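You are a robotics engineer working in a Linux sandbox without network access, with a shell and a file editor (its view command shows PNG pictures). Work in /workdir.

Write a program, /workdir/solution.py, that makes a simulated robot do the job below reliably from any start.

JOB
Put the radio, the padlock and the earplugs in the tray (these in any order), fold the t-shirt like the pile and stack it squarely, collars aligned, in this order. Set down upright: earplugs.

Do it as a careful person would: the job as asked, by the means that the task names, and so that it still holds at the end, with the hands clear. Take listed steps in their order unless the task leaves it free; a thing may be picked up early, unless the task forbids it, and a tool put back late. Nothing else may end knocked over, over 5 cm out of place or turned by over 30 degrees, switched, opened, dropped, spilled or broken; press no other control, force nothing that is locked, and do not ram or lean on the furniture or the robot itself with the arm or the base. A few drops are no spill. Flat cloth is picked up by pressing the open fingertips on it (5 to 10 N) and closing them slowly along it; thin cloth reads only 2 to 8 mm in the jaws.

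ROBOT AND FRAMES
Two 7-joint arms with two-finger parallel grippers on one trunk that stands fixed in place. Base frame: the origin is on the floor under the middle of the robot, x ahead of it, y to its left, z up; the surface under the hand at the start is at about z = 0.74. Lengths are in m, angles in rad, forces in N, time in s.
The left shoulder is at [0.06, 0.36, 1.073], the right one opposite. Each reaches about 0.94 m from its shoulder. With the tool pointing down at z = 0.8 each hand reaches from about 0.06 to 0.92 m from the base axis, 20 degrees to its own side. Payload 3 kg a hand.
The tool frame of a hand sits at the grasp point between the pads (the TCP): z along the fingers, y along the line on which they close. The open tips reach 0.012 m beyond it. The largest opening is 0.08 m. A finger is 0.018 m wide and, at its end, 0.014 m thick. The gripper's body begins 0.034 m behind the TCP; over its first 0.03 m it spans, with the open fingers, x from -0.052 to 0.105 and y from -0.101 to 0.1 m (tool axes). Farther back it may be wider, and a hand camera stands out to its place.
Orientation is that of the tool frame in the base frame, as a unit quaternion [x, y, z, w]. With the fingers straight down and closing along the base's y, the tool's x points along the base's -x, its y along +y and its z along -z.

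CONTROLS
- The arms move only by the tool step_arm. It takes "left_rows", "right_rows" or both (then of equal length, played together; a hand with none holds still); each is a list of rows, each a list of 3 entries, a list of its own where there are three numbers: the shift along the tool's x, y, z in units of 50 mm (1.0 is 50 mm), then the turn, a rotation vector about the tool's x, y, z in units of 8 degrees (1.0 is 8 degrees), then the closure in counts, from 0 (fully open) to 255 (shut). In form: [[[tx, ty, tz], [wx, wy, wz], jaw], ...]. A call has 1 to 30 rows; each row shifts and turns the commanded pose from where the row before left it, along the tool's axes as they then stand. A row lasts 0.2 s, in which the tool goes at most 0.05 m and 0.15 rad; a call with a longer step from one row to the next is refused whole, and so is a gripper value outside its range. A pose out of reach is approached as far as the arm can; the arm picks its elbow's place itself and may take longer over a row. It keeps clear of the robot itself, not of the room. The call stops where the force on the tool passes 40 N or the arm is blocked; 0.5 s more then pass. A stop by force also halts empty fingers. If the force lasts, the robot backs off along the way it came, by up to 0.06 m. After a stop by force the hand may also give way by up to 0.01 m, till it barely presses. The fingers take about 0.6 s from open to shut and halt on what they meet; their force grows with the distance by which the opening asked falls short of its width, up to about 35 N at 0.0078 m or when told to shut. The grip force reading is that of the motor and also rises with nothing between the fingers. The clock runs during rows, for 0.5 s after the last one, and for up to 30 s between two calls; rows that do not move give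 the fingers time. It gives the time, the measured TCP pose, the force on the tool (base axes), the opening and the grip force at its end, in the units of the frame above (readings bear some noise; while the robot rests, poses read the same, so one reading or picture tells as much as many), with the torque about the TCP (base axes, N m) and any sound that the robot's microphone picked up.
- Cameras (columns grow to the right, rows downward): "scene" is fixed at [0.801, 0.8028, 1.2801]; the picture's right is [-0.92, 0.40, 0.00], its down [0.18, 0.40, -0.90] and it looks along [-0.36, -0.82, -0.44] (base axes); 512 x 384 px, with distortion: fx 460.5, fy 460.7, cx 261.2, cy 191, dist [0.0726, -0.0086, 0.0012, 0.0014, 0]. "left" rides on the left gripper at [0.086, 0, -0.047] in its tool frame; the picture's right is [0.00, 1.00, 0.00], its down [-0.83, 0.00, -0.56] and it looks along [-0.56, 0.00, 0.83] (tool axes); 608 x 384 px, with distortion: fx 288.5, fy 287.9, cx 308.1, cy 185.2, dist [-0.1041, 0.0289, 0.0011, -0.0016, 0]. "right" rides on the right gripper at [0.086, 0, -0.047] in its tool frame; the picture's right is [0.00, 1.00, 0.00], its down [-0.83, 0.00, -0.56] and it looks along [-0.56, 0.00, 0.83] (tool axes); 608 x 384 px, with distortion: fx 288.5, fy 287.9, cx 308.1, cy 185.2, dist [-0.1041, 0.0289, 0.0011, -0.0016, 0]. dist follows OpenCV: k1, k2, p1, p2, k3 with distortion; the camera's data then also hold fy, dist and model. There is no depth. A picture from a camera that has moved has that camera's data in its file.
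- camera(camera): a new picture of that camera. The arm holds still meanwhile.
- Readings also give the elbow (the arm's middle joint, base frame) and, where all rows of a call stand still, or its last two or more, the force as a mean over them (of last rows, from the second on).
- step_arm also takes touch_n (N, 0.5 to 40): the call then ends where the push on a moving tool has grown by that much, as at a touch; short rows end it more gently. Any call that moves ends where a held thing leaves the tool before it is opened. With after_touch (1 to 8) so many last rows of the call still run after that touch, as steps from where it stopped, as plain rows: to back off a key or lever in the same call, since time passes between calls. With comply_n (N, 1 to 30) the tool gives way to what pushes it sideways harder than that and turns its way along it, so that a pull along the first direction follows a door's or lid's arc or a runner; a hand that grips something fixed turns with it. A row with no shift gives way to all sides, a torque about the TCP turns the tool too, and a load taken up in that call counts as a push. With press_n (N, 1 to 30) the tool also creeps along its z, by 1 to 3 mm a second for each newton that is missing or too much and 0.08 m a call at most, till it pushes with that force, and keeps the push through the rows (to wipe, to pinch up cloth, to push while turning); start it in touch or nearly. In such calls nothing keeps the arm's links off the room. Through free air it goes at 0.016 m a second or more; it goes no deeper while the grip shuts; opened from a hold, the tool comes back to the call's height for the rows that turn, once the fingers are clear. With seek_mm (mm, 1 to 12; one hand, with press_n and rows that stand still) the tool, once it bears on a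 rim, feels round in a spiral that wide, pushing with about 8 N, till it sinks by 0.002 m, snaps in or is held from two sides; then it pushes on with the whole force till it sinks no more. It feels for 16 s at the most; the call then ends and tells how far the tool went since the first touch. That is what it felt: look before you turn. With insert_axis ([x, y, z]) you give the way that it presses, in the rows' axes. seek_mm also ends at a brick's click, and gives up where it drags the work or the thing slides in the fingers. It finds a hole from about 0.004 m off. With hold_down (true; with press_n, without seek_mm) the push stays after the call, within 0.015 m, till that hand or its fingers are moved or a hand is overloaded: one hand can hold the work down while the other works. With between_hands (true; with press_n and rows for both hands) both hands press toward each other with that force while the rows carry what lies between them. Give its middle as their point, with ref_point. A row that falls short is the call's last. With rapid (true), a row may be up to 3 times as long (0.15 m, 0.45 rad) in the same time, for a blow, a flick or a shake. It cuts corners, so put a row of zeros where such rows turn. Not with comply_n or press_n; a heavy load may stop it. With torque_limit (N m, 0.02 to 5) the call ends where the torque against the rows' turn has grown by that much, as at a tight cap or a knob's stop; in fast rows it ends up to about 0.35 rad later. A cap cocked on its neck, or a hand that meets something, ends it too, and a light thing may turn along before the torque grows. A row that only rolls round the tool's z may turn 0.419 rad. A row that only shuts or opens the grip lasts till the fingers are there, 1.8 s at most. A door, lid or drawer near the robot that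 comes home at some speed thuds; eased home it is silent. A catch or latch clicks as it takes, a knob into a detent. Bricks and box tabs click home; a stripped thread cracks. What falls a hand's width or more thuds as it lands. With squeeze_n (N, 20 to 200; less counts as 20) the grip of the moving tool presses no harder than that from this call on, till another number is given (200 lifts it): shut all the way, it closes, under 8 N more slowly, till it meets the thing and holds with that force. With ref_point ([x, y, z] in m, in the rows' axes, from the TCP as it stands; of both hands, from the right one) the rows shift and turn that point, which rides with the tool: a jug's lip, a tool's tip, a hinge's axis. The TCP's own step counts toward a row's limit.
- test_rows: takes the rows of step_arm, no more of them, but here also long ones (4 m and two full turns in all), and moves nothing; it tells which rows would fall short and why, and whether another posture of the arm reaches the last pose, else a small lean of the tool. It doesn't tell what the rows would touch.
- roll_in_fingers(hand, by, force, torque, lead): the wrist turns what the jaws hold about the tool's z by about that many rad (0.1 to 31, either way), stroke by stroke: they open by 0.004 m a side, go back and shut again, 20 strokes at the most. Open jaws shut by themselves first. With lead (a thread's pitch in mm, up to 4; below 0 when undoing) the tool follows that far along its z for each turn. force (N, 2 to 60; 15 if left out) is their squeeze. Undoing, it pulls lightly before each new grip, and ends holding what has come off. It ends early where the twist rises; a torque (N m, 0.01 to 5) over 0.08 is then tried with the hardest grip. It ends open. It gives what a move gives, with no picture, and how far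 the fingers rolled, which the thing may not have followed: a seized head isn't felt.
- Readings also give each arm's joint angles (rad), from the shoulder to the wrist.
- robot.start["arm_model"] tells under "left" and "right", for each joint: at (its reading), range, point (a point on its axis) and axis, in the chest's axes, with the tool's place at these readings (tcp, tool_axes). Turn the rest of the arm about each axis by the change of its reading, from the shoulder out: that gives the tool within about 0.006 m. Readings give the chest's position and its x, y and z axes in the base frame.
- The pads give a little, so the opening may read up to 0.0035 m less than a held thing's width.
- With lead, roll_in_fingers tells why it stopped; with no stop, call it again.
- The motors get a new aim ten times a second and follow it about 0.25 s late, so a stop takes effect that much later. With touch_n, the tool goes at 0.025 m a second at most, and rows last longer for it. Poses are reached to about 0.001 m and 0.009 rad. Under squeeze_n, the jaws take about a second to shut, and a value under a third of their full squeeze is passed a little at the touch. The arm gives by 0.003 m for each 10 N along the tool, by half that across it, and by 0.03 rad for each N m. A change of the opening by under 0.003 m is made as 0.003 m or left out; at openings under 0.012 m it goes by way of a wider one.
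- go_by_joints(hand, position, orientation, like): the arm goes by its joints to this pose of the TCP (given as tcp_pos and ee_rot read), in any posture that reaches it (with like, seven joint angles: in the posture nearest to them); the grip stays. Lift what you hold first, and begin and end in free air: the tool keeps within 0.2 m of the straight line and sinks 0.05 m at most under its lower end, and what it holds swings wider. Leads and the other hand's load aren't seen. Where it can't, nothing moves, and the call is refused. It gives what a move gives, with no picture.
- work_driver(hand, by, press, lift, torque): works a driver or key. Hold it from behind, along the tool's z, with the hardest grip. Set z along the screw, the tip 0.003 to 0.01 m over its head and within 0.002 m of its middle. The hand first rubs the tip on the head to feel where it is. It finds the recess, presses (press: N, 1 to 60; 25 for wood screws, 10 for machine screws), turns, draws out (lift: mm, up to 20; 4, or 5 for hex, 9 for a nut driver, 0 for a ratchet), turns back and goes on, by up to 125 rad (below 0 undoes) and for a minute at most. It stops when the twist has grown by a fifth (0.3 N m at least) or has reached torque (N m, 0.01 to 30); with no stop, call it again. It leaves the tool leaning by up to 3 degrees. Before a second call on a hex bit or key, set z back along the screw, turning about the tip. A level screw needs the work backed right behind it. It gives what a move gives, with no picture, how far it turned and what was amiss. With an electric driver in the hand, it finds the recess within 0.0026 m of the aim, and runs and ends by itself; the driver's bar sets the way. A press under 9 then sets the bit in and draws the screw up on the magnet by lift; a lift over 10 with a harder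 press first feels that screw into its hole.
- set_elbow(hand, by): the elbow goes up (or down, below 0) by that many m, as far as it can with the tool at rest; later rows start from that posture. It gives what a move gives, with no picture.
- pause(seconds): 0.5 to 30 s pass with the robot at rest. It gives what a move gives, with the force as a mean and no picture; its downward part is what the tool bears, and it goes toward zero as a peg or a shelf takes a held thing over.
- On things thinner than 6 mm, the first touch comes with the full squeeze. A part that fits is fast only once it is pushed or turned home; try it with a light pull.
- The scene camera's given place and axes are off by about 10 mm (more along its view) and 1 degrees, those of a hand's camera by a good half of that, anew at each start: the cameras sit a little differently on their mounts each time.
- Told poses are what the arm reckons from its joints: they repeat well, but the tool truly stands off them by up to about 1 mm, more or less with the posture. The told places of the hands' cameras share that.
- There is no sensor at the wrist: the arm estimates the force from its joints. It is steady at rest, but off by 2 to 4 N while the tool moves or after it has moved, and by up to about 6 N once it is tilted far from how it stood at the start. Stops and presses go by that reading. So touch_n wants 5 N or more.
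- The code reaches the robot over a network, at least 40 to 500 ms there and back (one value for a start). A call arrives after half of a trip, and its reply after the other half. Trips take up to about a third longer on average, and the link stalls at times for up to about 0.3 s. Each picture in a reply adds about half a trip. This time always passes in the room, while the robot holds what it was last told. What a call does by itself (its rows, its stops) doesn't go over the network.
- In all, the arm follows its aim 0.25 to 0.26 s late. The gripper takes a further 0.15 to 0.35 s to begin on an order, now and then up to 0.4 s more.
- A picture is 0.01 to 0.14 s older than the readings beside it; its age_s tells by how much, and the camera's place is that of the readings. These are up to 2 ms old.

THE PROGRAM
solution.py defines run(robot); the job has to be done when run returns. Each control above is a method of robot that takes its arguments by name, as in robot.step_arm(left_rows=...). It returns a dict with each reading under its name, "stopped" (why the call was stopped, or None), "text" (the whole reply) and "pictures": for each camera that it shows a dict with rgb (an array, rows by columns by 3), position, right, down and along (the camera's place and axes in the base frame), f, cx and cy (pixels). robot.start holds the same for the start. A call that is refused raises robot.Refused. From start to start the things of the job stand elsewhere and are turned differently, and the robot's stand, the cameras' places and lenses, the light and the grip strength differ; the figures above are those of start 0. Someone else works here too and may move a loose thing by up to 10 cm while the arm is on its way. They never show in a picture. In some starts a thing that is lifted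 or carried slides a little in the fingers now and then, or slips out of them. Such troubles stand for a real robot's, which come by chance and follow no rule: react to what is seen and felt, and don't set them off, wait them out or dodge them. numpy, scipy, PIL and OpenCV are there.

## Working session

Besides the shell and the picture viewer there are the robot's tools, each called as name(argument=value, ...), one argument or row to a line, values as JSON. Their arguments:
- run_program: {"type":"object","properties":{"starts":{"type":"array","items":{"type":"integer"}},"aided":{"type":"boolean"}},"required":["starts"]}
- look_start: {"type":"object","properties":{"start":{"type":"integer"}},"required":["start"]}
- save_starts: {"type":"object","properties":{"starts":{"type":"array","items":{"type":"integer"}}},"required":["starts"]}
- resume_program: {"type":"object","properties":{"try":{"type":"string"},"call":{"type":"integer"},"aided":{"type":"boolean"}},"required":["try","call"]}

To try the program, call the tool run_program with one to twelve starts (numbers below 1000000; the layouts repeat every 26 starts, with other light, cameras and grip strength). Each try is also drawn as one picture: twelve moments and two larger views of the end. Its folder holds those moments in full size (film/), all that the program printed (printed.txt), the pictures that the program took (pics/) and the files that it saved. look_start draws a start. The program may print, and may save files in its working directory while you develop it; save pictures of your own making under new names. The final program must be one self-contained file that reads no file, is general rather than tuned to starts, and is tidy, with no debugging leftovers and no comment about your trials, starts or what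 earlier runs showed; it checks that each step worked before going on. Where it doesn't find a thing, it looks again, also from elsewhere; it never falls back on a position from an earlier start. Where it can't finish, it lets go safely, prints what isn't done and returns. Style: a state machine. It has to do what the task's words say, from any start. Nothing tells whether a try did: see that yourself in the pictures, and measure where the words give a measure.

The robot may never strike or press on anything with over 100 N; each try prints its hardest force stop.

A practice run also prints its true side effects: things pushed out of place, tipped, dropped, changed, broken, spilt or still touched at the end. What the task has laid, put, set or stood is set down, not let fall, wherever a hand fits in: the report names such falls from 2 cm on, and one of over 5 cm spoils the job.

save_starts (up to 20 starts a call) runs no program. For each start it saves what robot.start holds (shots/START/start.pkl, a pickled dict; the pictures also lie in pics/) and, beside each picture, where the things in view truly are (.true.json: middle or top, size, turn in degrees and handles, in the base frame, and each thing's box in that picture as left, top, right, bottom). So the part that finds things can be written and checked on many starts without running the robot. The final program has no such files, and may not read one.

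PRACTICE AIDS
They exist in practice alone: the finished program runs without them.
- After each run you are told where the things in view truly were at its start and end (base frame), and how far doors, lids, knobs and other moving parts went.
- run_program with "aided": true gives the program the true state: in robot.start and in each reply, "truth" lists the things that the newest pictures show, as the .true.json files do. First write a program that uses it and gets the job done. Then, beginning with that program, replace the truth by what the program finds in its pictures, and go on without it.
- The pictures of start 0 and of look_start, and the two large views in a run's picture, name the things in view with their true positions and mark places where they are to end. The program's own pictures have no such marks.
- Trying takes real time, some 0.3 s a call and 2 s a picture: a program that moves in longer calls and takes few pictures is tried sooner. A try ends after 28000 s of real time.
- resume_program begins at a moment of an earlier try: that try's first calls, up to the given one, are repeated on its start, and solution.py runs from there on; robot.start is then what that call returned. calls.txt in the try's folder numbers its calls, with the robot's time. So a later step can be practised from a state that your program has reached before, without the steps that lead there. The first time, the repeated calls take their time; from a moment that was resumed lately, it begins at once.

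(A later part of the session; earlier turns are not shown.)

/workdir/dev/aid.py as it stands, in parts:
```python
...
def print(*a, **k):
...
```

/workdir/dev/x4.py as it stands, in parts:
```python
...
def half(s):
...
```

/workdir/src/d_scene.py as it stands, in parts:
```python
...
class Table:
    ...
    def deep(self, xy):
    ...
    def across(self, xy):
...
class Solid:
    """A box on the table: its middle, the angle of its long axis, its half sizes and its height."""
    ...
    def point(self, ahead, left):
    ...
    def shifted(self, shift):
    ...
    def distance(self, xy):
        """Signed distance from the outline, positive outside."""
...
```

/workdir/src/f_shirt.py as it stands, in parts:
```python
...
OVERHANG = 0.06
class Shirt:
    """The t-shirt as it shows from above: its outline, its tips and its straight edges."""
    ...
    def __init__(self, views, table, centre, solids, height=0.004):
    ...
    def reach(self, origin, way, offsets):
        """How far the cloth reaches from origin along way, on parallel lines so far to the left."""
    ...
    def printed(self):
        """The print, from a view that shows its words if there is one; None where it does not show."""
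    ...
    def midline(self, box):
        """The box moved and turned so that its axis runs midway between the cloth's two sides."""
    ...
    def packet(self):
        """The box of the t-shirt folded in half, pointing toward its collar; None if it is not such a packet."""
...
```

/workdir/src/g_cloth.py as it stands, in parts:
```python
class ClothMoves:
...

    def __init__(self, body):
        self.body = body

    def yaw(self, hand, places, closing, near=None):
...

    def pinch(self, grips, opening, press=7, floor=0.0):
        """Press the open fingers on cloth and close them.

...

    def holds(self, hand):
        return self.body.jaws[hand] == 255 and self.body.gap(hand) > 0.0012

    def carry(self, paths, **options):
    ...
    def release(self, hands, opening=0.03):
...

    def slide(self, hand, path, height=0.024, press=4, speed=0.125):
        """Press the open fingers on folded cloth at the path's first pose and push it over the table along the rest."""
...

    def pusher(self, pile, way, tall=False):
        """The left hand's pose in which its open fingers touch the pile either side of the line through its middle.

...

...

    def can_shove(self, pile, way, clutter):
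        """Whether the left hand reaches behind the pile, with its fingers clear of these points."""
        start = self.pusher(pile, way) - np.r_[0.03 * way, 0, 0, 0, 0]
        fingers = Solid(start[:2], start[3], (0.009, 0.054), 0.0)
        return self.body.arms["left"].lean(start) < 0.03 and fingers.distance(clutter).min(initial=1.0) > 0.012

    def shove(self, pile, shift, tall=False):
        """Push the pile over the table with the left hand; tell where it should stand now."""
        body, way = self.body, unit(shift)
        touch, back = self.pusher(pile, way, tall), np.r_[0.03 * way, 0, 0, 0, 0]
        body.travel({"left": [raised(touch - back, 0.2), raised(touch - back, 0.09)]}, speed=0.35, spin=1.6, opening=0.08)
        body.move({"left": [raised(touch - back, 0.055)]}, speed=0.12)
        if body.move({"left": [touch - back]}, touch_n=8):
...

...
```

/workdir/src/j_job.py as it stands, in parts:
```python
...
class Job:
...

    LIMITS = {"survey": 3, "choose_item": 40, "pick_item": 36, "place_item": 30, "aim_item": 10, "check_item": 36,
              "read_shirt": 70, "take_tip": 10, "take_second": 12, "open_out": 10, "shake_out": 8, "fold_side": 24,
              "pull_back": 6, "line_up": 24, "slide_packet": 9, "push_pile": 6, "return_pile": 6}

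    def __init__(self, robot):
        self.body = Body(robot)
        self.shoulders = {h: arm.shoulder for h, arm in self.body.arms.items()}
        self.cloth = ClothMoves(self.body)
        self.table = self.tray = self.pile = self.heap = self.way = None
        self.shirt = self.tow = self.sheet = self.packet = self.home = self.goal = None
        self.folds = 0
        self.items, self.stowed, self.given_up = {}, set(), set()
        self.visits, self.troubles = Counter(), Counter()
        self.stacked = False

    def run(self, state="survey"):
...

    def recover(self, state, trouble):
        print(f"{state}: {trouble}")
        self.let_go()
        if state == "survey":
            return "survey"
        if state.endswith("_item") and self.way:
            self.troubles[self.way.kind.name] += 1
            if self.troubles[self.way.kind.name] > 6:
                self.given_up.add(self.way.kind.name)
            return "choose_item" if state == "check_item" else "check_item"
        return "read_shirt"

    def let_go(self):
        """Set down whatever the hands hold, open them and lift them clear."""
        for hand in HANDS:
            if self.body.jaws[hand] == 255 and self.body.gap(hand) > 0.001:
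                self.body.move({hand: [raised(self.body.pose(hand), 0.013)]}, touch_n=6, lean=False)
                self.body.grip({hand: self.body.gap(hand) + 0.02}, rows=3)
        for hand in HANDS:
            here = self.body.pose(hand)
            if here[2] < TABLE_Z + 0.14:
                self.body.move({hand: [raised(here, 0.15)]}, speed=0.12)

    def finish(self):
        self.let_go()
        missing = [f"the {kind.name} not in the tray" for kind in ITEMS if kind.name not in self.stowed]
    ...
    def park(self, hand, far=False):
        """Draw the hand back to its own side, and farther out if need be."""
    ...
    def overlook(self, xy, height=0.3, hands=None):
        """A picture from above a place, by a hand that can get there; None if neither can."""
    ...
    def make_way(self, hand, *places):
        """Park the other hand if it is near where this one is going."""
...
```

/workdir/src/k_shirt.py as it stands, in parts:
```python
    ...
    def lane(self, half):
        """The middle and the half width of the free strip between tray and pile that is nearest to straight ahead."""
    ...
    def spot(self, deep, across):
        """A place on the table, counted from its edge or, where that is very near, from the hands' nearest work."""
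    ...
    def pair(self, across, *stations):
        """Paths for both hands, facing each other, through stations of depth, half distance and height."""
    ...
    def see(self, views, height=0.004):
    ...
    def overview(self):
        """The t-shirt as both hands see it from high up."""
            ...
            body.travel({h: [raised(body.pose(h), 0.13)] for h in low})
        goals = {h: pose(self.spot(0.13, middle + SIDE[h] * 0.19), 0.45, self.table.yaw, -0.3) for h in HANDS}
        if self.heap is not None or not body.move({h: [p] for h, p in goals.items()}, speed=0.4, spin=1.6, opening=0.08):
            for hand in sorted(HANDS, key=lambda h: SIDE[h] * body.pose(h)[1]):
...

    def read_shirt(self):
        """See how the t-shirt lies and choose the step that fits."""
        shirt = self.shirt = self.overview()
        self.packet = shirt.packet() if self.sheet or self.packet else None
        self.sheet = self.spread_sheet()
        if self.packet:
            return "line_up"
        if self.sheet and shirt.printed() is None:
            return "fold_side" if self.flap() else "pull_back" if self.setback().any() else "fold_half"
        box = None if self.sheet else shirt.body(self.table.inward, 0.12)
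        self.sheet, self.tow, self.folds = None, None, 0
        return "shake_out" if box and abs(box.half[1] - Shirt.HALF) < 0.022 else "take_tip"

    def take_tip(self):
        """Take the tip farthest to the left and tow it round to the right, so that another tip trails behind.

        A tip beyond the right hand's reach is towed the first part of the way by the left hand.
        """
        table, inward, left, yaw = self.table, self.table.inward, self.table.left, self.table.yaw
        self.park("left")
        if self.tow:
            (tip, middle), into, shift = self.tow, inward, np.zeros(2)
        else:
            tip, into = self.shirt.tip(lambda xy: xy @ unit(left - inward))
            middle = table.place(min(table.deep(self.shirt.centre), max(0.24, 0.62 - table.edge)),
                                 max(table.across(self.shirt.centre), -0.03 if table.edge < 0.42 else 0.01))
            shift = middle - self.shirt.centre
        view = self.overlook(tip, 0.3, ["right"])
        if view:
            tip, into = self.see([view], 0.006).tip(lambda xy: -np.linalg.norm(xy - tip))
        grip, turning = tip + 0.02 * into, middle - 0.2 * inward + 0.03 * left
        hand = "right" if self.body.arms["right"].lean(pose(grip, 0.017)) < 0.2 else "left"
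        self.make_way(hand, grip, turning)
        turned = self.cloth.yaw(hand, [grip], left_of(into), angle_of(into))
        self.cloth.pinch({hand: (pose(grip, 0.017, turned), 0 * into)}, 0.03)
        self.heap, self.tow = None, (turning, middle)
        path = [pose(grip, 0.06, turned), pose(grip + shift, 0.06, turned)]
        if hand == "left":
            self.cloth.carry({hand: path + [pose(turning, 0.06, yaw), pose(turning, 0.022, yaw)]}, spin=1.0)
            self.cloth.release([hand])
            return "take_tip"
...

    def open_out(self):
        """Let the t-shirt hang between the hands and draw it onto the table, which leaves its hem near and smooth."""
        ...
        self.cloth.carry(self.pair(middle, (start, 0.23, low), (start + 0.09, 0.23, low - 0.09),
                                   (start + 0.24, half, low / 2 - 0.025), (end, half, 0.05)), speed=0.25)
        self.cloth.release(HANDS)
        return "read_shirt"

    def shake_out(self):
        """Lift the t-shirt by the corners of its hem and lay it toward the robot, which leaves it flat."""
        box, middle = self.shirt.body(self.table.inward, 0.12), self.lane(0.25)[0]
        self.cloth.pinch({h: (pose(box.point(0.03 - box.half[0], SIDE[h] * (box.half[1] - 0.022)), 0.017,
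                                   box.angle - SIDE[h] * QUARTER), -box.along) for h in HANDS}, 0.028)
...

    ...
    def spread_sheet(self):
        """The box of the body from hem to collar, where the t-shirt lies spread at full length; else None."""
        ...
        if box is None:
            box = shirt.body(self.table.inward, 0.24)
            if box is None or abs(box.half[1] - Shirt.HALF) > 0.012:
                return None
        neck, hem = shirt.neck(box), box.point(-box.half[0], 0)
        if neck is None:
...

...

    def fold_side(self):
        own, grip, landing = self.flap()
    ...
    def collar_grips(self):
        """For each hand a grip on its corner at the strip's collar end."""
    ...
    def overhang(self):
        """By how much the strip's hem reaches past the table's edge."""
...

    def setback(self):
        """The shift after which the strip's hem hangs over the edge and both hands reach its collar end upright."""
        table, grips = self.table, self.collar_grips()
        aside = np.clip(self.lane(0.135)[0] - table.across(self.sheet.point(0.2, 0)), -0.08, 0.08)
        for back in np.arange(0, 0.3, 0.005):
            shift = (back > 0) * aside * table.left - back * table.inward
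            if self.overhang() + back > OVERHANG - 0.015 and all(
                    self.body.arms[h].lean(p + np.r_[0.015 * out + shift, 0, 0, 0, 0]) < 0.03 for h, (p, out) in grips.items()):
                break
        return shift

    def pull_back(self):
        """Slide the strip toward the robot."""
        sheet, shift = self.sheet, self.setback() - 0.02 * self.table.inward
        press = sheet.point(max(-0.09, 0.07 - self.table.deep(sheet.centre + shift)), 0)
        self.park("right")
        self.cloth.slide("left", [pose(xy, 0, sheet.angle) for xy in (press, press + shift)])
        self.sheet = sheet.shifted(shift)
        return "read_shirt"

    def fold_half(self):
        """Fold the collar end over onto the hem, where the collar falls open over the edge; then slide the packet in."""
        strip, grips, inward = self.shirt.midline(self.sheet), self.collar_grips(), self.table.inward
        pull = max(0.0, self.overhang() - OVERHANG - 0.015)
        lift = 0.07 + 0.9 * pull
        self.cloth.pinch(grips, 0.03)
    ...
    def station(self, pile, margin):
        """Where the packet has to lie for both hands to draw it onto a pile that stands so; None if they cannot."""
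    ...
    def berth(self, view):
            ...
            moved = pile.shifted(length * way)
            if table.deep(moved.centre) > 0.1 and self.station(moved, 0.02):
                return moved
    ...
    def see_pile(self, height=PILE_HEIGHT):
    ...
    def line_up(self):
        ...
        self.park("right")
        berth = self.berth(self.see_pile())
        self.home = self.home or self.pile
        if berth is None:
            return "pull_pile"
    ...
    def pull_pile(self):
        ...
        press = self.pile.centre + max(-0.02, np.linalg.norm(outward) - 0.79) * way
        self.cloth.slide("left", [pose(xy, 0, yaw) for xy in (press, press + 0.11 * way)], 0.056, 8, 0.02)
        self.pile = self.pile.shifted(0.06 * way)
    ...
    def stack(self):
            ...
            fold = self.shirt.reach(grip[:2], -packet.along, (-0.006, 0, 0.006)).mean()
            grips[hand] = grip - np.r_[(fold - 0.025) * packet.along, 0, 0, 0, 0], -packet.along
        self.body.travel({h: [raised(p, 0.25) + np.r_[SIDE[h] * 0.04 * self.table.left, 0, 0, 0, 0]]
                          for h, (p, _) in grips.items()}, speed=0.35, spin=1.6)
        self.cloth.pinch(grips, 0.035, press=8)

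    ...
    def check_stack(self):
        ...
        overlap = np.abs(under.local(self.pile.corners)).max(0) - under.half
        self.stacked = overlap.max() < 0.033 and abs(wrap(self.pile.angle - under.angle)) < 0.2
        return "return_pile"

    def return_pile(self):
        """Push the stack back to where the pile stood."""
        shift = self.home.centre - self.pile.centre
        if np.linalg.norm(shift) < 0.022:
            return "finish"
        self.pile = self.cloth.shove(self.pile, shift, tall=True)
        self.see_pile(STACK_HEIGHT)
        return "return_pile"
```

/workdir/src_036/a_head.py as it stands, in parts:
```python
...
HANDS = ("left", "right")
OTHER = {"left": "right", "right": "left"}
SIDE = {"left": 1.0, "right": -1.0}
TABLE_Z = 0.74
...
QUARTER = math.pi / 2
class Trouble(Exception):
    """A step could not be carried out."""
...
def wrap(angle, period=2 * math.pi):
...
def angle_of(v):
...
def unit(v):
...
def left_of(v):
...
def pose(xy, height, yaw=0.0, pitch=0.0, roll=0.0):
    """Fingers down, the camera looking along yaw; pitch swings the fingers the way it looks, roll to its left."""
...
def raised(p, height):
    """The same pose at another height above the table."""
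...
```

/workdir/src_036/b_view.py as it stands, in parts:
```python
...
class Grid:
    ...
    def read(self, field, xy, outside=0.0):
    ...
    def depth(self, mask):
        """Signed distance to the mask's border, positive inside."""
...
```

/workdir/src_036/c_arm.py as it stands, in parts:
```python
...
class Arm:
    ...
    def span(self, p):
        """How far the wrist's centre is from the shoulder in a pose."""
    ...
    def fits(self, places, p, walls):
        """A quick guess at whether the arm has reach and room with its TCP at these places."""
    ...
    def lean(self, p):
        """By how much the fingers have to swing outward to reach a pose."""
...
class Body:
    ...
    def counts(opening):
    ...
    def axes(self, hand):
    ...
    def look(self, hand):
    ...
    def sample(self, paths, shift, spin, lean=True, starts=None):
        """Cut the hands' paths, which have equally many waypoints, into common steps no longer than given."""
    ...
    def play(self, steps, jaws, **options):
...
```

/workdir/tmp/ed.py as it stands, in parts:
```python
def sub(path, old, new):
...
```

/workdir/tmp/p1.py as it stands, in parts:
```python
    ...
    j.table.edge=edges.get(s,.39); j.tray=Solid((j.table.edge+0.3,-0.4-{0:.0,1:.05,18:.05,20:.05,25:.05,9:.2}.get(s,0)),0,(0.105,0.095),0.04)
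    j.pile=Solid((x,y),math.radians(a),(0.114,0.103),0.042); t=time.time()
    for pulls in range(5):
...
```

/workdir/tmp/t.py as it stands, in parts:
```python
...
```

View /workdir/tmp/a.png

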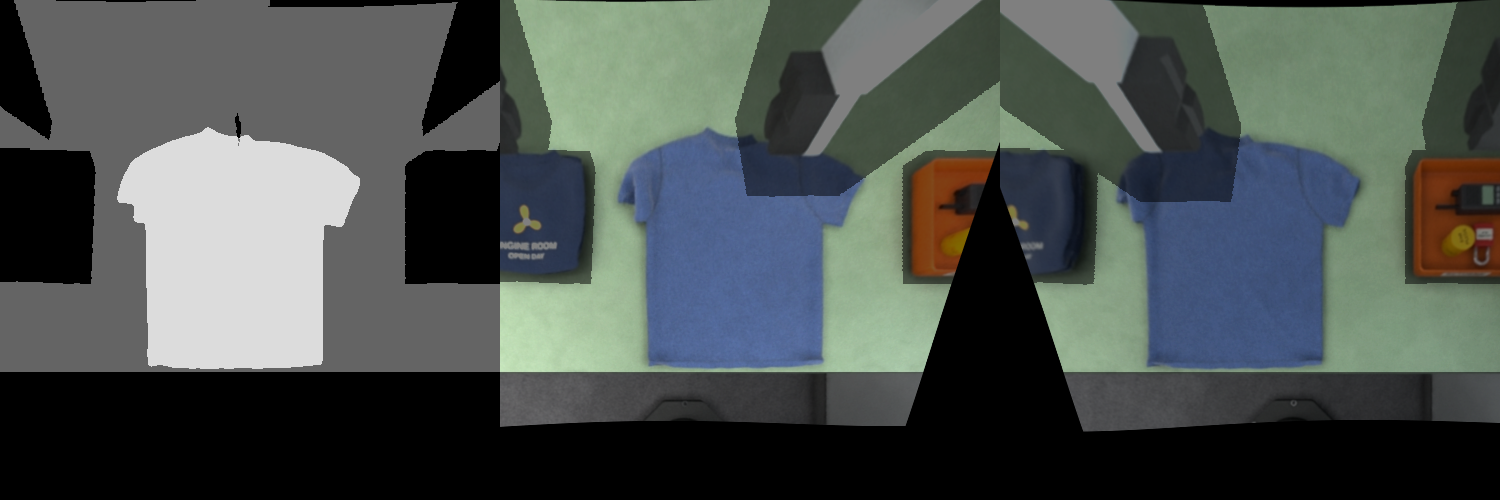

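```bash
cd /workdir; export PYTHONPATH=$PYTHONPATH:tmp; cp -r src src_038; python3 - <<'E'
from ed import *
# ---- cloth moves
sub(G,'''    def __init__(self, body):
        self.body = body
''','''    def __init__(self, body):
        self.body, self.taken = body, {}
''')
between(G,'''    def pinch(self''','''    def holds(self''','''    def tip_grip(self, hand, tip, into, inset, near):
        """A grip on a tip; where the hand has to lean to get there, it closes square to its lean."""
        place, arm = tip + inset * into, self.body.arms[hand]
        closing = left_of(into if arm.lean(pose(place, 0.017)) < 0.05 else place - arm.shoulder[:2])
        return pose(place, 0.017, self.yaw(hand, [place], closing, near)), np.zeros(2)

    def pinch(self, grips, opening, press=7, floor=0.0):
        """Take cloth with each of the hands; one that comes up empty tries again with a wider reach."""
        self.taken.update({h: p for h, (p, _) in grips.items()})
        for attempt in range(3):
            self.gather({h: (p - np.r_[0.004 * attempt * out, 0, 0, 0, 0], out) for h, (p, out) in grips.items()},
                        opening + 0.009 * attempt, press + attempt, floor, 0.04 if attempt else 0.13)
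            grips = {h: grip for h, grip in grips.items() if not self.holds(h)}
            if not grips:
                return
            self.body.move({h: [raised(self.body.pose(h), floor + 0.04)] for h in grips}, speed=0.1)
        raise Trouble("the fingers took no cloth")

    def gather(self, grips, opening, press, floor, approach):
        """Press the open fingers on cloth and close them.

        Each hand's grip is the pose where its fingers are to meet and the way to the finger that is to do the
        moving; where that is zero, both move alike.
        """
        body = self.body
        starts = {h: p + np.r_[out * opening / 2, 0, 0, 0, 0] for h, (p, out) in grips.items()}
        if max(body.arms[h].lean(p) for h, p in starts.items()) > 0.5:
            raise Trouble("the cloth lies out of reach")
        body.travel({h: [raised(p, floor + approach), raised(p, floor + min(approach, 0.06))] for h, p in starts.items()},
                    speed=0.35, spin=1.6, opening=opening)
        body.move({h: [raised(p, floor + 0.022)] for h, p in starts.items()}, speed=0.15)
        rows = {}
        for hand, (_, out) in grips.items():
            shift = body.axes(hand).T @ np.r_[-out * opening / 8, 0] / 0.05 + (0.004, 0, 0)
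            closing = [[shift.tolist(), [0, 0, 0], body.counts(opening * share)] for share in (0.75, 0.5, 0.25, 0.0)]
            rows[hand + "_rows"] = ([[[0, 0, 0], [0, 0, 0], body.jaws[hand]]] * 4 + closing
                                    + [[[-0.004, 0, 0], [0, 0, 0], 255]] * 3)
            body.jaws[hand] = 255
        body.reply = body.robot.step_arm(**rows, press_n=press)

''')
between(G,'''    def slide(self''','''    def pusher(self''','''    def put_back(self):
        """Bring what the hands still hold back to where they took it, and let go there."""
        here = {h: self.body.pose(h) for h in HANDS if self.holds(h)}
        if here:
            self.body.move({h: [raised(self.taken[h], min(0.15, p[2] - TABLE_Z)), raised(self.taken[h], 0.025)]
                            for h, p in here.items()}, speed=0.15)
            self.release(here)

    def slide(self, hand, path, heights=(0.028, 0.022), press=5, speed=0.125):
        """Press the open fingers on cloth at the path's first pose and push it over the table along the rest.

        The fingers feel for the cloth between the two heights.
        """
        body, (high, low) = self.body, heights
        body.travel({hand: [raised(path[0], high + 0.11), raised(path[0], high + 0.04)]}, speed=0.35, spin=1.6, opening=0.08)
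        body.move({hand: [raised(path[0], high)]}, speed=0.15)
        body.move({hand: [raised(path[0], low)]}, touch_n=7)
        here = body.pose(hand)
        steps = [here] * 3 + body.sample({hand: [raised(p, here[2] - TABLE_Z) for p in path[1:]]}, 0.2 * speed, 0.14)[hand]
        body.play({hand: steps}, {hand: [0] * len(steps)}, press_n=press)
        body.travel({hand: [raised(body.pose(hand), high + 0.11)]})

''')
between(G,'''    def can_shove(self''','''    def shove(self''','''    def can_shove(self, pile, way, clutter):
        """Whether the left hand reaches behind the pile, with its fingers clear of these points."""
        start = self.pusher(pile, way) - np.r_[0.03 * way, 0, 0, 0, 0]
        fingers = Solid(start[:2], start[3], (0.009, 0.054), 0.0)
        return self.body.arms["left"].lean(start) < 0.03 and fingers.distance(clutter).min(initial=1.0) > 0.012

    def can_return(self, pile, way):
        """Whether the left arm has room between its shoulder and the stack to push that away."""
        start = self.pusher(pile, way, True) - np.r_[0.05 * way, 0, 0, 0, 0]
        return self.body.arms["left"].span(raised(start, 0.12)) > 0.215

''')
sub(G,'''[raised(touch - back, 0.2), raised(touch - back, 0.09)]''','''[raised(touch - back, 0.17), raised(touch - back, 0.09)]''')

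# ---- job
between(J,'''    LIMITS =''','''    def __init__(self, robot):''','''    LIMITS = {"survey": 3, "choose_item": 40, "pick_item": 36, "place_item": 30, "aim_item": 10, "check_item": 36,
              "read_shirt": 120, "take_tip": 10, "hoist": 14, "take_second": 14, "take_pair": 12, "open_out": 20,
              "shake_out": 14, "fold_side": 30, "shift_shirt": 24, "line_up": 36, "slide_packet": 14, "pull_pile": 8,
              "push_pile": 8, "stack": 6, "check_stack": 8, "return_pile": 16}
    OPENING = ("hoist", "take_second", "take_pair", "open_out", "shake_out")
    STACKING = ("line_up", "slide_packet", "pull_pile", "push_pile", "stack")

''')
between(J,'''        self.shirt = self.tow''','''        self.items, self.stowed''','''        self.shirt = self.tow = self.tail = self.sheet = self.packet = self.home = self.goal = None
        self.folds = self.shakes = 0
''')
sub(J,'''        self.stacked = False
''','''        self.laid_out = self.stacked = self.ending = False
''')
sub(J,'''            return "finish"
        try:''','''            return self.give_up()
        try:''')
between(J,'''    def recover(self''','''    def let_go(self''','''    def recover(self, state, trouble):
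        print(f"{state}: {trouble}")
        if state in self.OPENING and any(self.cloth.holds(h) and self.body.pose(h)[2] > TABLE_Z + 0.1 for h in HANDS):
            return "hoist"
        if state in ("fold_half", "stack"):
            self.cloth.put_back()
        self.let_go()
        if state in ("survey", "check_stack", "return_pile"):
            return state
        if state.endswith("_item") and self.way:
            self.troubles[self.way.kind.name] += 1
            if self.troubles[self.way.kind.name] > 6:
                self.given_up.add(self.way.kind.name)
            return "choose_item" if state == "check_item" else "check_item"
        return "read_shirt"

    def give_up(self):
        """End the job, after pushing the pile back if that has been moved."""
        ended, self.ending = self.ending, True
        if self.visits["hoist"] > self.LIMITS["hoist"]:
            self.cloth.put_back()
        self.let_go()
        return "return_pile" if self.home and not ended else "finish"

''')
sub(J,'''    STACKING = ("line_up", "slide_packet", "pull_pile", "push_pile", "stack")
''','')

# ---- shirt
between(K,'''        goals = {h: pose(self.spot(0.13''','''        if self.heap is not None or''','''        deep = max(0.13, self.table.deep(self.sheet.centre if self.sheet else self.spot(0.26, 0)) - 0.13)
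        goals = {h: pose(self.table.place(deep, middle + SIDE[h] * 0.175), 0.45, self.table.yaw, -0.3) for h in HANDS}
''')
between(K,'''    def read_shirt(self):''','''    def open_out(self):''','''    def read_shirt(self):
        """See how the t-shirt lies and choose the step that fits."""
        shirt = self.shirt = self.overview()
        self.packet = shirt.packet() if self.sheet or self.packet else None
        if self.packet:
            return "line_up"
        if self.home and np.linalg.norm(self.home.centre - self.pile.centre) > 0.04:
            return "return_pile"
        self.sheet = self.spread_sheet()
        if self.sheet and shirt.printed() is None:
            return self.next_fold()
        face_up, self.sheet, self.folds = self.sheet is not None, None, 0
        if self.heap or self.tow:
            return "tow_tip"
        if self.table.deep(shirt.outline).min() < 0.009 and self.table.deep(shirt.centre) < 0.26:
            self.goal = 0.07
            return "shift_shirt"
        hem = shirt.body(self.table.inward, 0.12)
        if hem and abs(hem.half[1] - Shirt.HALF) < 0.022 and not face_up and self.shakes < 3:
            return "shake_out"
        return "take_pair" if self.laid_out else "take_tip"

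    def tow_tip(self):
        """Take the tip at the heap's near left and tow it round to the right, so that another tip trails behind.

        A tip beyond the right hand's reach is towed the first part of the way by the left hand.
        """
        table, inward, left, yaw = self.table, self.table.inward, self.table.left, self.table.yaw
        self.park("left")
        if self.tow:
            (tip, middle), into, shift = self.tow, inward, np.zeros(2)
        else:
            tip, into = self.shirt.tip(lambda xy: xy @ unit(left - inward))
            middle = table.place(min(table.deep(self.shirt.centre), max(0.24, 0.62 - table.edge)),
                                 max(table.across(self.shirt.centre), -0.03 if table.edge < 0.42 else 0.01))
            shift = middle - self.shirt.centre
        view = self.overlook(tip, 0.3, ["right"])
        if view:
            tip, into = self.see([view], 0.006).tip(lambda xy: -np.linalg.norm(xy - tip))
        grip, turning = tip + 0.02 * into, middle - 0.2 * inward + 0.03 * left
        hand = "right" if self.body.arms["right"].lean(pose(grip, 0.017)) < 0.2 else "left"
        self.make_way(hand, grip, turning)
        turned = self.cloth.yaw(hand, [grip], left_of(into), angle_of(into))
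        self.cloth.pinch({hand: (pose(grip, 0.017, turned), 0 * into)}, 0.03)
        path = [pose(grip, 0.06, turned), pose(grip + shift, 0.06, turned)]
        if hand == "left":
            path += [pose(turning, 0.06, yaw), pose(turning, 0.022, yaw)]
        else:
            path += [pose(turning, 0.07, yaw), pose(middle - 0.18 * inward - 0.14 * left, 0.07, yaw + 0.8),
                     pose(middle - 0.1 * inward - 0.27 * left, 0.08, yaw + QUARTER)]
        self.heap = None
        try:
            self.cloth.carry({hand: path}, spin=1.0)
        finally:
            self.tow = self.body.pose(hand)[:2], middle
        if hand == "left":
            self.cloth.release([hand])
            return "tow_tip"
        self.tow, self.tail = None, ("left", middle + 0.02 * inward, 0.22, unit(inward + 0.7 * left))
        return "take_second"

    def take_tip(self):
        """Take a near tip with the right hand: on the right, or on the left to turn the print to the table."""
        table, arm = self.table, self.body.arms["right"]
        way = (1 if self.shirt.printed() else -1) * table.left - table.inward
        tip, into = self.shirt.tip(lambda xy: 0.15 * xy @ way - arm.lean(pose(xy, 0.017)) - (table.deep(xy) < 0.009))
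        self.park("left", far=True)
        self.cloth.pinch({"right": self.cloth.tip_grip("right", tip, into, 0.018, table.yaw + 0.8)}, 0.03)
        return "hoist"

    def hoist(self):
        """Let the t-shirt hang from one hand, then trail it toward that hand's side, which lays its lowest tip bare."""
        hand = "right" if self.cloth.holds("right") else "left"
        side, (middle, room) = SIDE[hand], self.lane(0.29)
        self.body.grip({OTHER[hand]: 0.08})
        self.park(OTHER[hand], far=True)
        here, yaw = self.body.pose(hand), self.table.yaw - side * QUARTER
        self.cloth.carry({hand: [raised(here, max(0.35, here[2] - TABLE_Z)),
                                 pose(self.spot(0.19, middle - side * 0.13), 0.58, yaw)]}, spin=1.0)
        self.cloth.carry({hand: [pose(self.spot(0.18, middle + side * 0.03), 0.42, yaw),
                                 pose(self.spot(0.16, middle + side * (room - 0.04)), 0.2, yaw)]})
        self.tail = OTHER[hand], self.spot(0.17, middle + side * (room - 0.46)), 0.3, -side * self.table.left
        return "take_second"

    def take_second(self):
        """Take the trailing tip with the free hand."""
        hand, above, height, trail = self.tail
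        yaw = self.table.yaw - SIDE[hand] * QUARTER
        self.body.travel({hand: [pose(above, height, yaw, -0.15)]}, speed=0.4, spin=1.5, opening=0.08)
        tip, into = self.see([self.body.look(hand)], 0.006).tip(lambda xy: xy @ trail)
        self.cloth.pinch({hand: self.cloth.tip_grip(hand, tip, into, 0.011, yaw)}, 0.028)
        return "open_out"

    def take_pair(self):
        """Where opening out has not laid the hem bare, take the tip that hung lowest and the one farthest from it."""
        table = self.table
        lowest = self.shirt.tip(lambda xy: -0.5 * table.deep(xy) - (table.deep(xy) < 0.009))
        tips = sorted((lowest, self.shirt.tip(lambda xy: np.linalg.norm(xy - lowest[0]))), key=lambda t: -table.across(t[0]))
        self.laid_out = False
        self.cloth.pinch({h: self.cloth.tip_grip(h, *tip, 0.015, table.yaw - SIDE[h] * QUARTER)
                          for h, tip in zip(HANDS, tips)}, 0.03)
        return "open_out"

''')
sub(K,'''(start + 0.24, half, low / 2 - 0.025), (end, half, 0.05)), speed=0.25)
        self.cloth.release(HANDS)
''','''(start + 0.24, half, low / 2 - 0.025), (end, half, 0.05)), speed=0.25)
        self.cloth.release(HANDS)
        self.laid_out, self.shakes = True, 0
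''')
between(K,'''        self.cloth.pinch({h: (pose(box.point(0.03''','''        self.cloth.release(HANDS)
        return "read_shirt"

    def farthest''','''        self.laid_out, self.shakes = False, self.shakes + 1
        self.cloth.pinch({h: (pose(box.point(0.03 - box.half[0], SIDE[h] * (box.half[1] - 0.022)), 0.017,
                                   box.angle - SIDE[h] * QUARTER), -box.along) for h in HANDS}, 0.028)
        far = self.farthest(middle, 0.505, 0.155, 0.48, 1.0)
        end = min(0.03, far - 0.46)
        self.cloth.carry(self.pair(middle, (0.12, 0.135, 0.15), (0.2, 0.155, 0.5)), speed=0.3)
        self.cloth.carry(self.pair(middle, (far, 0.155, 0.485)), spin=1.0)
        self.cloth.carry(self.pair(middle, *[(far, 0.155, 0.478)] * 3, (far - 0.15, 0.155, 0.32), (end + 0.05, 0.155, 0.05),
                                   (end, 0.155, 0.022)), spin=1.0)
''')
sub(K,'''            box = shirt.body(self.table.inward, 0.24)
            if box is None or abs(box.half[1] - Shirt.HALF) > 0.012:
                return None
''','''            box = shirt.body(self.table.inward, 0.19)
            if box is None or abs(box.half[1] - Shirt.HALF) > 0.012:
                return None
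        elif self.folds >= 4 and self.overhang() > 0.01:
            box = shirt.midline(box)
''')
sub(K,'''    def fold_side(self):''','''    def next_fold(self):
        """The hem has to lie on the table for the sides to be folded, and to hang over its edge for the last fold."""
        flap = self.flap()
        if flap and (self.overhang() < 0.03 or self.table.deep(flap[1]) > 0.04):
            return "fold_side"
        self.goal = self.overhang() + 0.015 if flap else -self.setback()
        self.folds = self.folds if flap else max(4, self.folds)
        return "shift_shirt" if self.goal else "fold_half"

    def fold_side(self):''')
between(K,'''    def setback(self):''','''    def fold_half(self):''','''    def setback(self):
        """How far to draw the strip back for its hem to hang over the edge and both hands to reach its collar end."""
        grips = self.collar_grips()
        for back in np.arange(0, 0.3, 0.005):
            shift = -back * self.table.inward
            if self.overhang() + back > OVERHANG - 0.015 and all(
                    self.body.arms[h].lean(p + np.r_[0.015 * out + shift, 0, 0, 0, 0]) < 0.03 for h, (p, out) in grips.items()):
                break
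        return back and back + 0.02

    def shift_shirt(self):
        """Slide the t-shirt inward or outward, pressing as near to its leading end as can be."""
        table, shirt, sheet = self.table, self.shirt, self.sheet
        axis, shift = sheet or Solid(shirt.centre, table.yaw, (0, 0), 0.0), self.goal * table.inward
        hand = "left" if table.across(axis.centre) > -0.06 else "right"
        inside = shirt.grid.depth(shirt.mask)
        press = max((axis.point(ahead, 0) for ahead in np.arange(-0.2, 0.1, 0.005)), key=lambda xy: (
            min(table.deep([xy, xy + shift]).min(), 0.07), min(shirt.grid.read(inside, xy), 0.05),
            -max(self.body.arms[hand].lean(pose(p, 0.02)) for p in (xy, xy + shift)), xy @ shift))
        self.park(OTHER[hand])
        self.cloth.slide(hand, [pose(xy, 0, axis.angle) for xy in (press, press + shift)], (0.03 if sheet else 0.05, 0.016), 7)
        self.sheet = sheet and sheet.shifted(shift)
        return "read_shirt"

''')
sub(K,'''            if table.deep(moved.centre) > 0.1 and self.station(moved, 0.02):''',
'''            if (table.deep(moved.centre) > 0.11 and self.station(moved, 0.02)
                    and self.cloth.can_return(moved, unit(self.home.centre - moved.centre))):''')
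sub(K,'''        berth = self.berth(self.see_pile())
        self.home = self.home or self.pile
''','''        view = self.see_pile()
        self.home = self.home or self.pile
        berth = self.berth(view)
''')
sub(K,'''for xy in (press, press + 0.11 * way)], 0.056, 8, 0.02)''','''for xy in (press, press + 0.11 * way)], (0.06, 0.054), 8, 0.02)''')
sub(K,'''(fold - 0.025) * packet.along''','''(fold - 0.034) * packet.along''')
sub(K,'''self.cloth.pinch(grips, 0.035, press=8)''','''self.cloth.pinch(grips, 0.047, press=8)''')
between(K,'''        self.stacked = overlap''',None,'''        self.stacked = overlap.max() < 0.033 and abs(wrap(self.pile.angle - under.angle)) < 0.2
        self.ending = True
        return "return_pile"

    def return_pile(self):
        """Push the pile, with or without the t-shirt on it, back to where it stood."""
        shift = self.home.centre - self.pile.centre
        if np.linalg.norm(shift) < 0.022:
            return "finish" if self.ending else "read_shirt"
        self.park("right")
        self.pile = self.cloth.shove(self.pile, shift, tall=True)
        self.see_pile(self.pile.height)
        return "return_pile"
''')
sub(J,'"take_tip": 10, ','"tow_tip": 6, "take_tip": 10, ')
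sub('tmp/p1.py','''j.pile=Solid((x,y),math.radians(a),(0.114,0.103),0.042); t=time.time()''','''j.home=j.pile=Solid((x-0.008,y-0.004),math.radians(a),(0.111,0.1),0.042); t=time.time()''')
E
python3 tmp/p1.py
```

```text
0 pulls 1 berth [0.556 0.221] len 0.19 dir 215 station [ 0.721 -0.08 ] push [-2.829 -0.08 ] back [-2.824 -0.35 ] 0.6
1 pulls 0 berth [0.604 0.282] len 0.04 dir 200 station [ 0.757 -0.002] push [-3.283  0.   ] back [-3.228 -0.35 ] 0.0
2 pulls 0 berth [0.574 0.356] len 0.14 dir 220 station [0.737 0.059] push [-1.843  0.   ] back [-1.849 -0.35 ] 0.2
3 pulls 0 berth [0.498 0.303] len 0.16 dir 225 station [0.657 0.011] push [-2.558  0.   ] back [-2.647 -0.35 ] 0.2
4 pulls 2 berth [0.56  0.191] len 0.24 dir 255 station [ 0.732 -0.118] push [-1.507  0.   ] back [-2.688 -0.35 ] 1.0
5 pulls 0 berth [0.509 0.281] len 0.3 dir 235 station [ 0.672 -0.017] push [-2.174  0.   ] back [-2.225 -0.35 ] 0.4
6 pulls 1 berth [0.52  0.242] len 0.25 dir 220 station [ 0.692 -0.066] push [-2.705 -0.08 ] back [-2.705 -0.35 ] 0.7
7 pulls 0 berth [0.51  0.285] len 0.2 dir 225 station [ 0.672 -0.011] push [-2.725  0.   ] back [-2.826 -0.35 ] 0.3
8 pulls 0 berth [0.626 0.197] len 0.23 dir 240 station [ 0.766 -0.074] push [-1.567 -0.16 ] back [-1.577 -0.35 ] 0.2
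9 pulls 0 berth [0.632 0.213] len 0.04 dir 185 station [ 0.775 -0.061] push [-3.171 -0.08 ] back [-3.175 -0.35 ] 0.0
10 pulls 0 berth [0.52  0.389] len 0.12 dir 220 station [0.679 0.097] push [-1.962  0.   ] back [-2.011 -0.35 ] 0.2
11 pulls 1 berth [0.544 0.281] len 0.18 dir 215 station [ 0.696 -0.003] push [-3.021 -0.08 ] back [-3.016 -0.35 ] 0.6
12 pulls 0 berth [0.485 0.36 ] len 0.15 dir 225 station [0.629 0.085] push [-2.236  0.   ] back [-2.278 -0.35 ] 0.2
13 pulls 0 berth [0.504 0.321] len 0.16 dir 245 station [0.655 0.037] push [-1.448  0.   ] back [-1.45 -0.35] 0.2
15 pulls 1 berth [0.564 0.261] len 0.24 dir 235 station [ 0.714 -0.021] push [-1.856  0.   ] back [-2.324 -0.35 ] 0.6
17 pulls 0 berth [0.461 0.382] len 0.11 dir 230 station [0.605 0.107] push [-1.979  0.   ] back [-2.071 -0.35 ] 0.2
18 pulls 1 berth [0.662 0.213] len 0.14 dir 230 station [ 0.83  -0.092] push [-1.955 -0.16 ] back [-1.951 -0.35 ] 0.5
19 pulls 2 berth [0.607 0.174] len 0.34 dir 250 station [ 0.768 -0.121] push [-1.319  0.   ] back [-2.108 -0.35 ] 0.5
20 pulls 0 berth [0.587 0.285] len 0.05 dir 205 station [0.733 0.007] push [-3.173  0.   ] back [-3.157 -0.35 ] 0.1
24 pulls 0 berth [0.577 0.326] len 0.14 dir 215 station [0.732 0.038] push [-2.35  0.  ] back [-2.37 -0.35] 0.2
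25 pulls 0 berth [0.509 0.287] len 0.03 dir 220 station [ 0.669 -0.007] push [-2.911  0.   ] back [-2.919 -0.35 ] 0.0
```

```bash
cd /workdir && cat build.sh && wc -l src/*.py dev/*.py && cat dev/t.py && cat dev/dbg.py
```

```text
#!/bin/bash
# build.sh [extra python appended after the dev hooks] ; build.sh final
cd /workdir
if [ "$1" = final ]; then cat src/*.py > solution.py; else cat src/*.py dev/dbg.py > solution.py; for a in "$@"; do if [ -f "$a" ]; then cat "$a"; else echo "$a"; fi >> solution.py; done; fi
python3 -m py_compile solution.py && echo built
   130 src/a_head.py
   235 src/b_view.py
   263 src/c_arm.py
   251 src/d_scene.py
   120 src/e_items.py
   121 src/f_shirt.py
   144 src/g_cloth.py
   288 src/j_job.py
   444 src/k_shirt.py
     4 src/z_run.py
    80 dev/aid.py
   114 dev/base.py
    36 dev/cam.py
    84 dev/dbg.py
    28 dev/e1.py
    16 dev/e2.py
    77 dev/e3.py
    21 dev/t.py
    16 dev/watch.py
    11 dev/x1.py
   174 dev/x2.py
   192 dev/x3.py
   178 dev/x4.py
    66 dev/x5.py
    21 dev/x6.py
    20 dev/x7.py
    72 dev/x8.py
   157 dev/x9.py
  3363 total

def T(s, tag=""):
    t = s.body.robot.truth.get("blue t-shirt")
    if t and s.table:
        K = np.array(t["own_corners"] + [t["neck"]])
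        log("   SHIRT", tag, np.c_[K[:, :2], K[:, 2] - TABLE_Z].round(3).tolist(), "open", t["lies_open"], "top", t["top_z"], "c", t["centre"][:2], "PILE", [(x["centre"][:2], x["yaw"]) for k, x in sorted(s.body.robot.truth.items()) if k.startswith("folded")])
_step2 = Job.step
def step2_(s, state):
    nxt = _step2(s, state)
    B = lambda b: b and (b.centre.round(3), (2 * b.half).round(3), round(b.angle, 3))
    if state in ("read_shirt", "line_up", "check_stack", "return_pile"):
        T(s, "-> " + nxt)
        log("   area", s.shirt and round(s.shirt.area, 4), "sheet", B(s.sheet), "packet", B(s.packet), "pile", B(s.pile), "goal", B(getattr(s, "goal", None)), s.stacked)
    if state == "read_shirt" and nxt == "take_tip" and s.visits["take_second"] >= MAXTIP: return "finish"
    if nxt == "shake_out" and s.visits["shake_out"] >= MAXSHAKE: return "finish"
    if nxt == "line_up" and s.visits["line_up"] >= 9: return "finish"
    if nxt == "read_shirt" and s.visits["read_shirt"] >= MAXREAD: return "finish"
    return nxt
Job.step = step2_
MAXTIP, MAXSHAKE, MAXREAD = 1, 2, 15
Job.home = Job.goal = None


# ======================================================= development only
import pickle, os, traceback
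LOG = open("log.txt", "w")
T0 = time.time()
SHOTS = []
np.set_printoptions(precision=3, suppress=True, linewidth=200)
def log(*a):
    print(*a, file=LOG, flush=True)
class Spy:
    def __init__(s, r, n=0):
        s.r = r; s.start = r.start; s.Refused = r.Refused; s.n = n; s.truth = {}; s.state = ""
    def __getattr__(s, name):
        f = getattr(s.r, name)
        def call(**k):
            s.n += 1
            res = f(**k)
            for t in res.get("truth") or []: s.truth[t["name"] + (" low" if t["name"].startswith("folded") and t["centre"][2] < 0.76 else "")] = t
            if name != "camera":
                rows = [v for kk, v in k.items() if kk.endswith("_rows")]
                opts = {kk: v for kk, v in k.items() if not kk.endswith("_rows") and kk not in ("position", "like", "orientation")}
                log(f"  #{s.n} [{res['clock']:.1f}|{time.time()-T0:.0f}] {name[:4]} n={len(rows[0]) if rows else ''} {opts or ''}", *[
                    f"{h[0]}:{np.round(res[h+'_tcp_pos'],3)} g{res[h+'_finger_gap']*1000:.1f} F{np.round(res[h+'_contact_force'],0)}" for h in HANDS if h + "_rows" in k or not rows],
                    (res["stopped"] or "")[:70])
            return res
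        return call
_view = Body.view
def view_(s, picture, hand):
    v = _view(s, picture, hand)
    ok, png = cv2.imencode(".png", v.rgb)
    pic = {k: x for k, x in picture.items() if k != "rgb"}
    SHOTS.append(dict(state=s.robot.state, n=s.robot.n, hand=hand, pic=pic, png=png, gap=s.gap(hand), clear=np.packbits(v.clear), mount=s.mounts[hand], truth=dict(s.robot.truth)))
    with open("shots.pkl", "ab") as f: pickle.dump(SHOTS[-1], f)
    log(f"  #{s.robot.n} look {hand} shot {len(SHOTS)-1}")
    return v
Body.view = view_
def plain(o):
    if isinstance(o, Counter): return o
    if isinstance(o, dict): return {k: plain(v) for k, v in o.items() if k not in ("robot", "pictures")}
    if isinstance(o, (list, tuple)): return type(o)(plain(v) for v in o)
    if type(o).__name__ == "Kind": return {"__kind__": o.name}
    if type(o).__name__ == "View": return None
    if hasattr(o, "__dict__") and type(o).__name__ in globals(): return {"__class__": type(o).__name__, **plain(o.__dict__)}
    return o
def unplain(o):
    if isinstance(o, Counter): return o
    if isinstance(o, dict):
        if "__kind__" in o: return [k for k in ITEMS if k.name == o["__kind__"]][0]
        d = {k: unplain(v) for k, v in o.items() if k != "__class__"}
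        if "__class__" in o:
            if o["__class__"] not in globals(): return None
            x = object.__new__(globals()[o["__class__"]]); x.__dict__.update(d); return x
        return d
    if isinstance(o, (list, tuple)): return type(o)(unplain(v) for v in o)
    return o
_step = Job.step
def step_(s, state):
    spy = s.body.robot
    spy.state = state
    log(f"STATE {state} after #{spy.n} cpu {time.process_time():.1f}")
    import zlib
    with open(f"state_{spy.n}.pkl", "wb") as f: f.write(zlib.compress(pickle.dumps((state, plain(s))), 1))
    if state in STOP_AT: return "finish"
    return _step(s, state)
Job.step = step_
_rec = Job.recover
def rec_(s, state, trouble):
    log("TROUBLE", state, trouble, "line", traceback.extract_tb(trouble.__traceback__)[1].lineno)
    return _rec(s, state, trouble)
Job.recover = rec_
STOP_AT = ()
RESUME = None
def run(robot):
    if RESUME and "arm_model" not in robot.start or RESUME and robot.start["clock"] > 0:
        import zlib
        path, n, first = RESUME[:3]
        state, data = pickle.loads(zlib.decompress(open(f"/workdir/runs/{path}/state_{n}.pkl", "rb").read()))
        job = unplain(data); job.cloth = ClothMoves(job.body); job.body.robot = Spy(robot, RESUME[3] if len(RESUME) > 3 else n)
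        if len(RESUME) > 3:
            job.body.reply = robot.start; job.body.jaws = {h: 255 if job.body.gap(h) < 0.01 else job.body.counts(job.body.gap(h)) for h in HANDS}
        job.run(first or state)
    else:
        Job(Spy(robot)).run()
```

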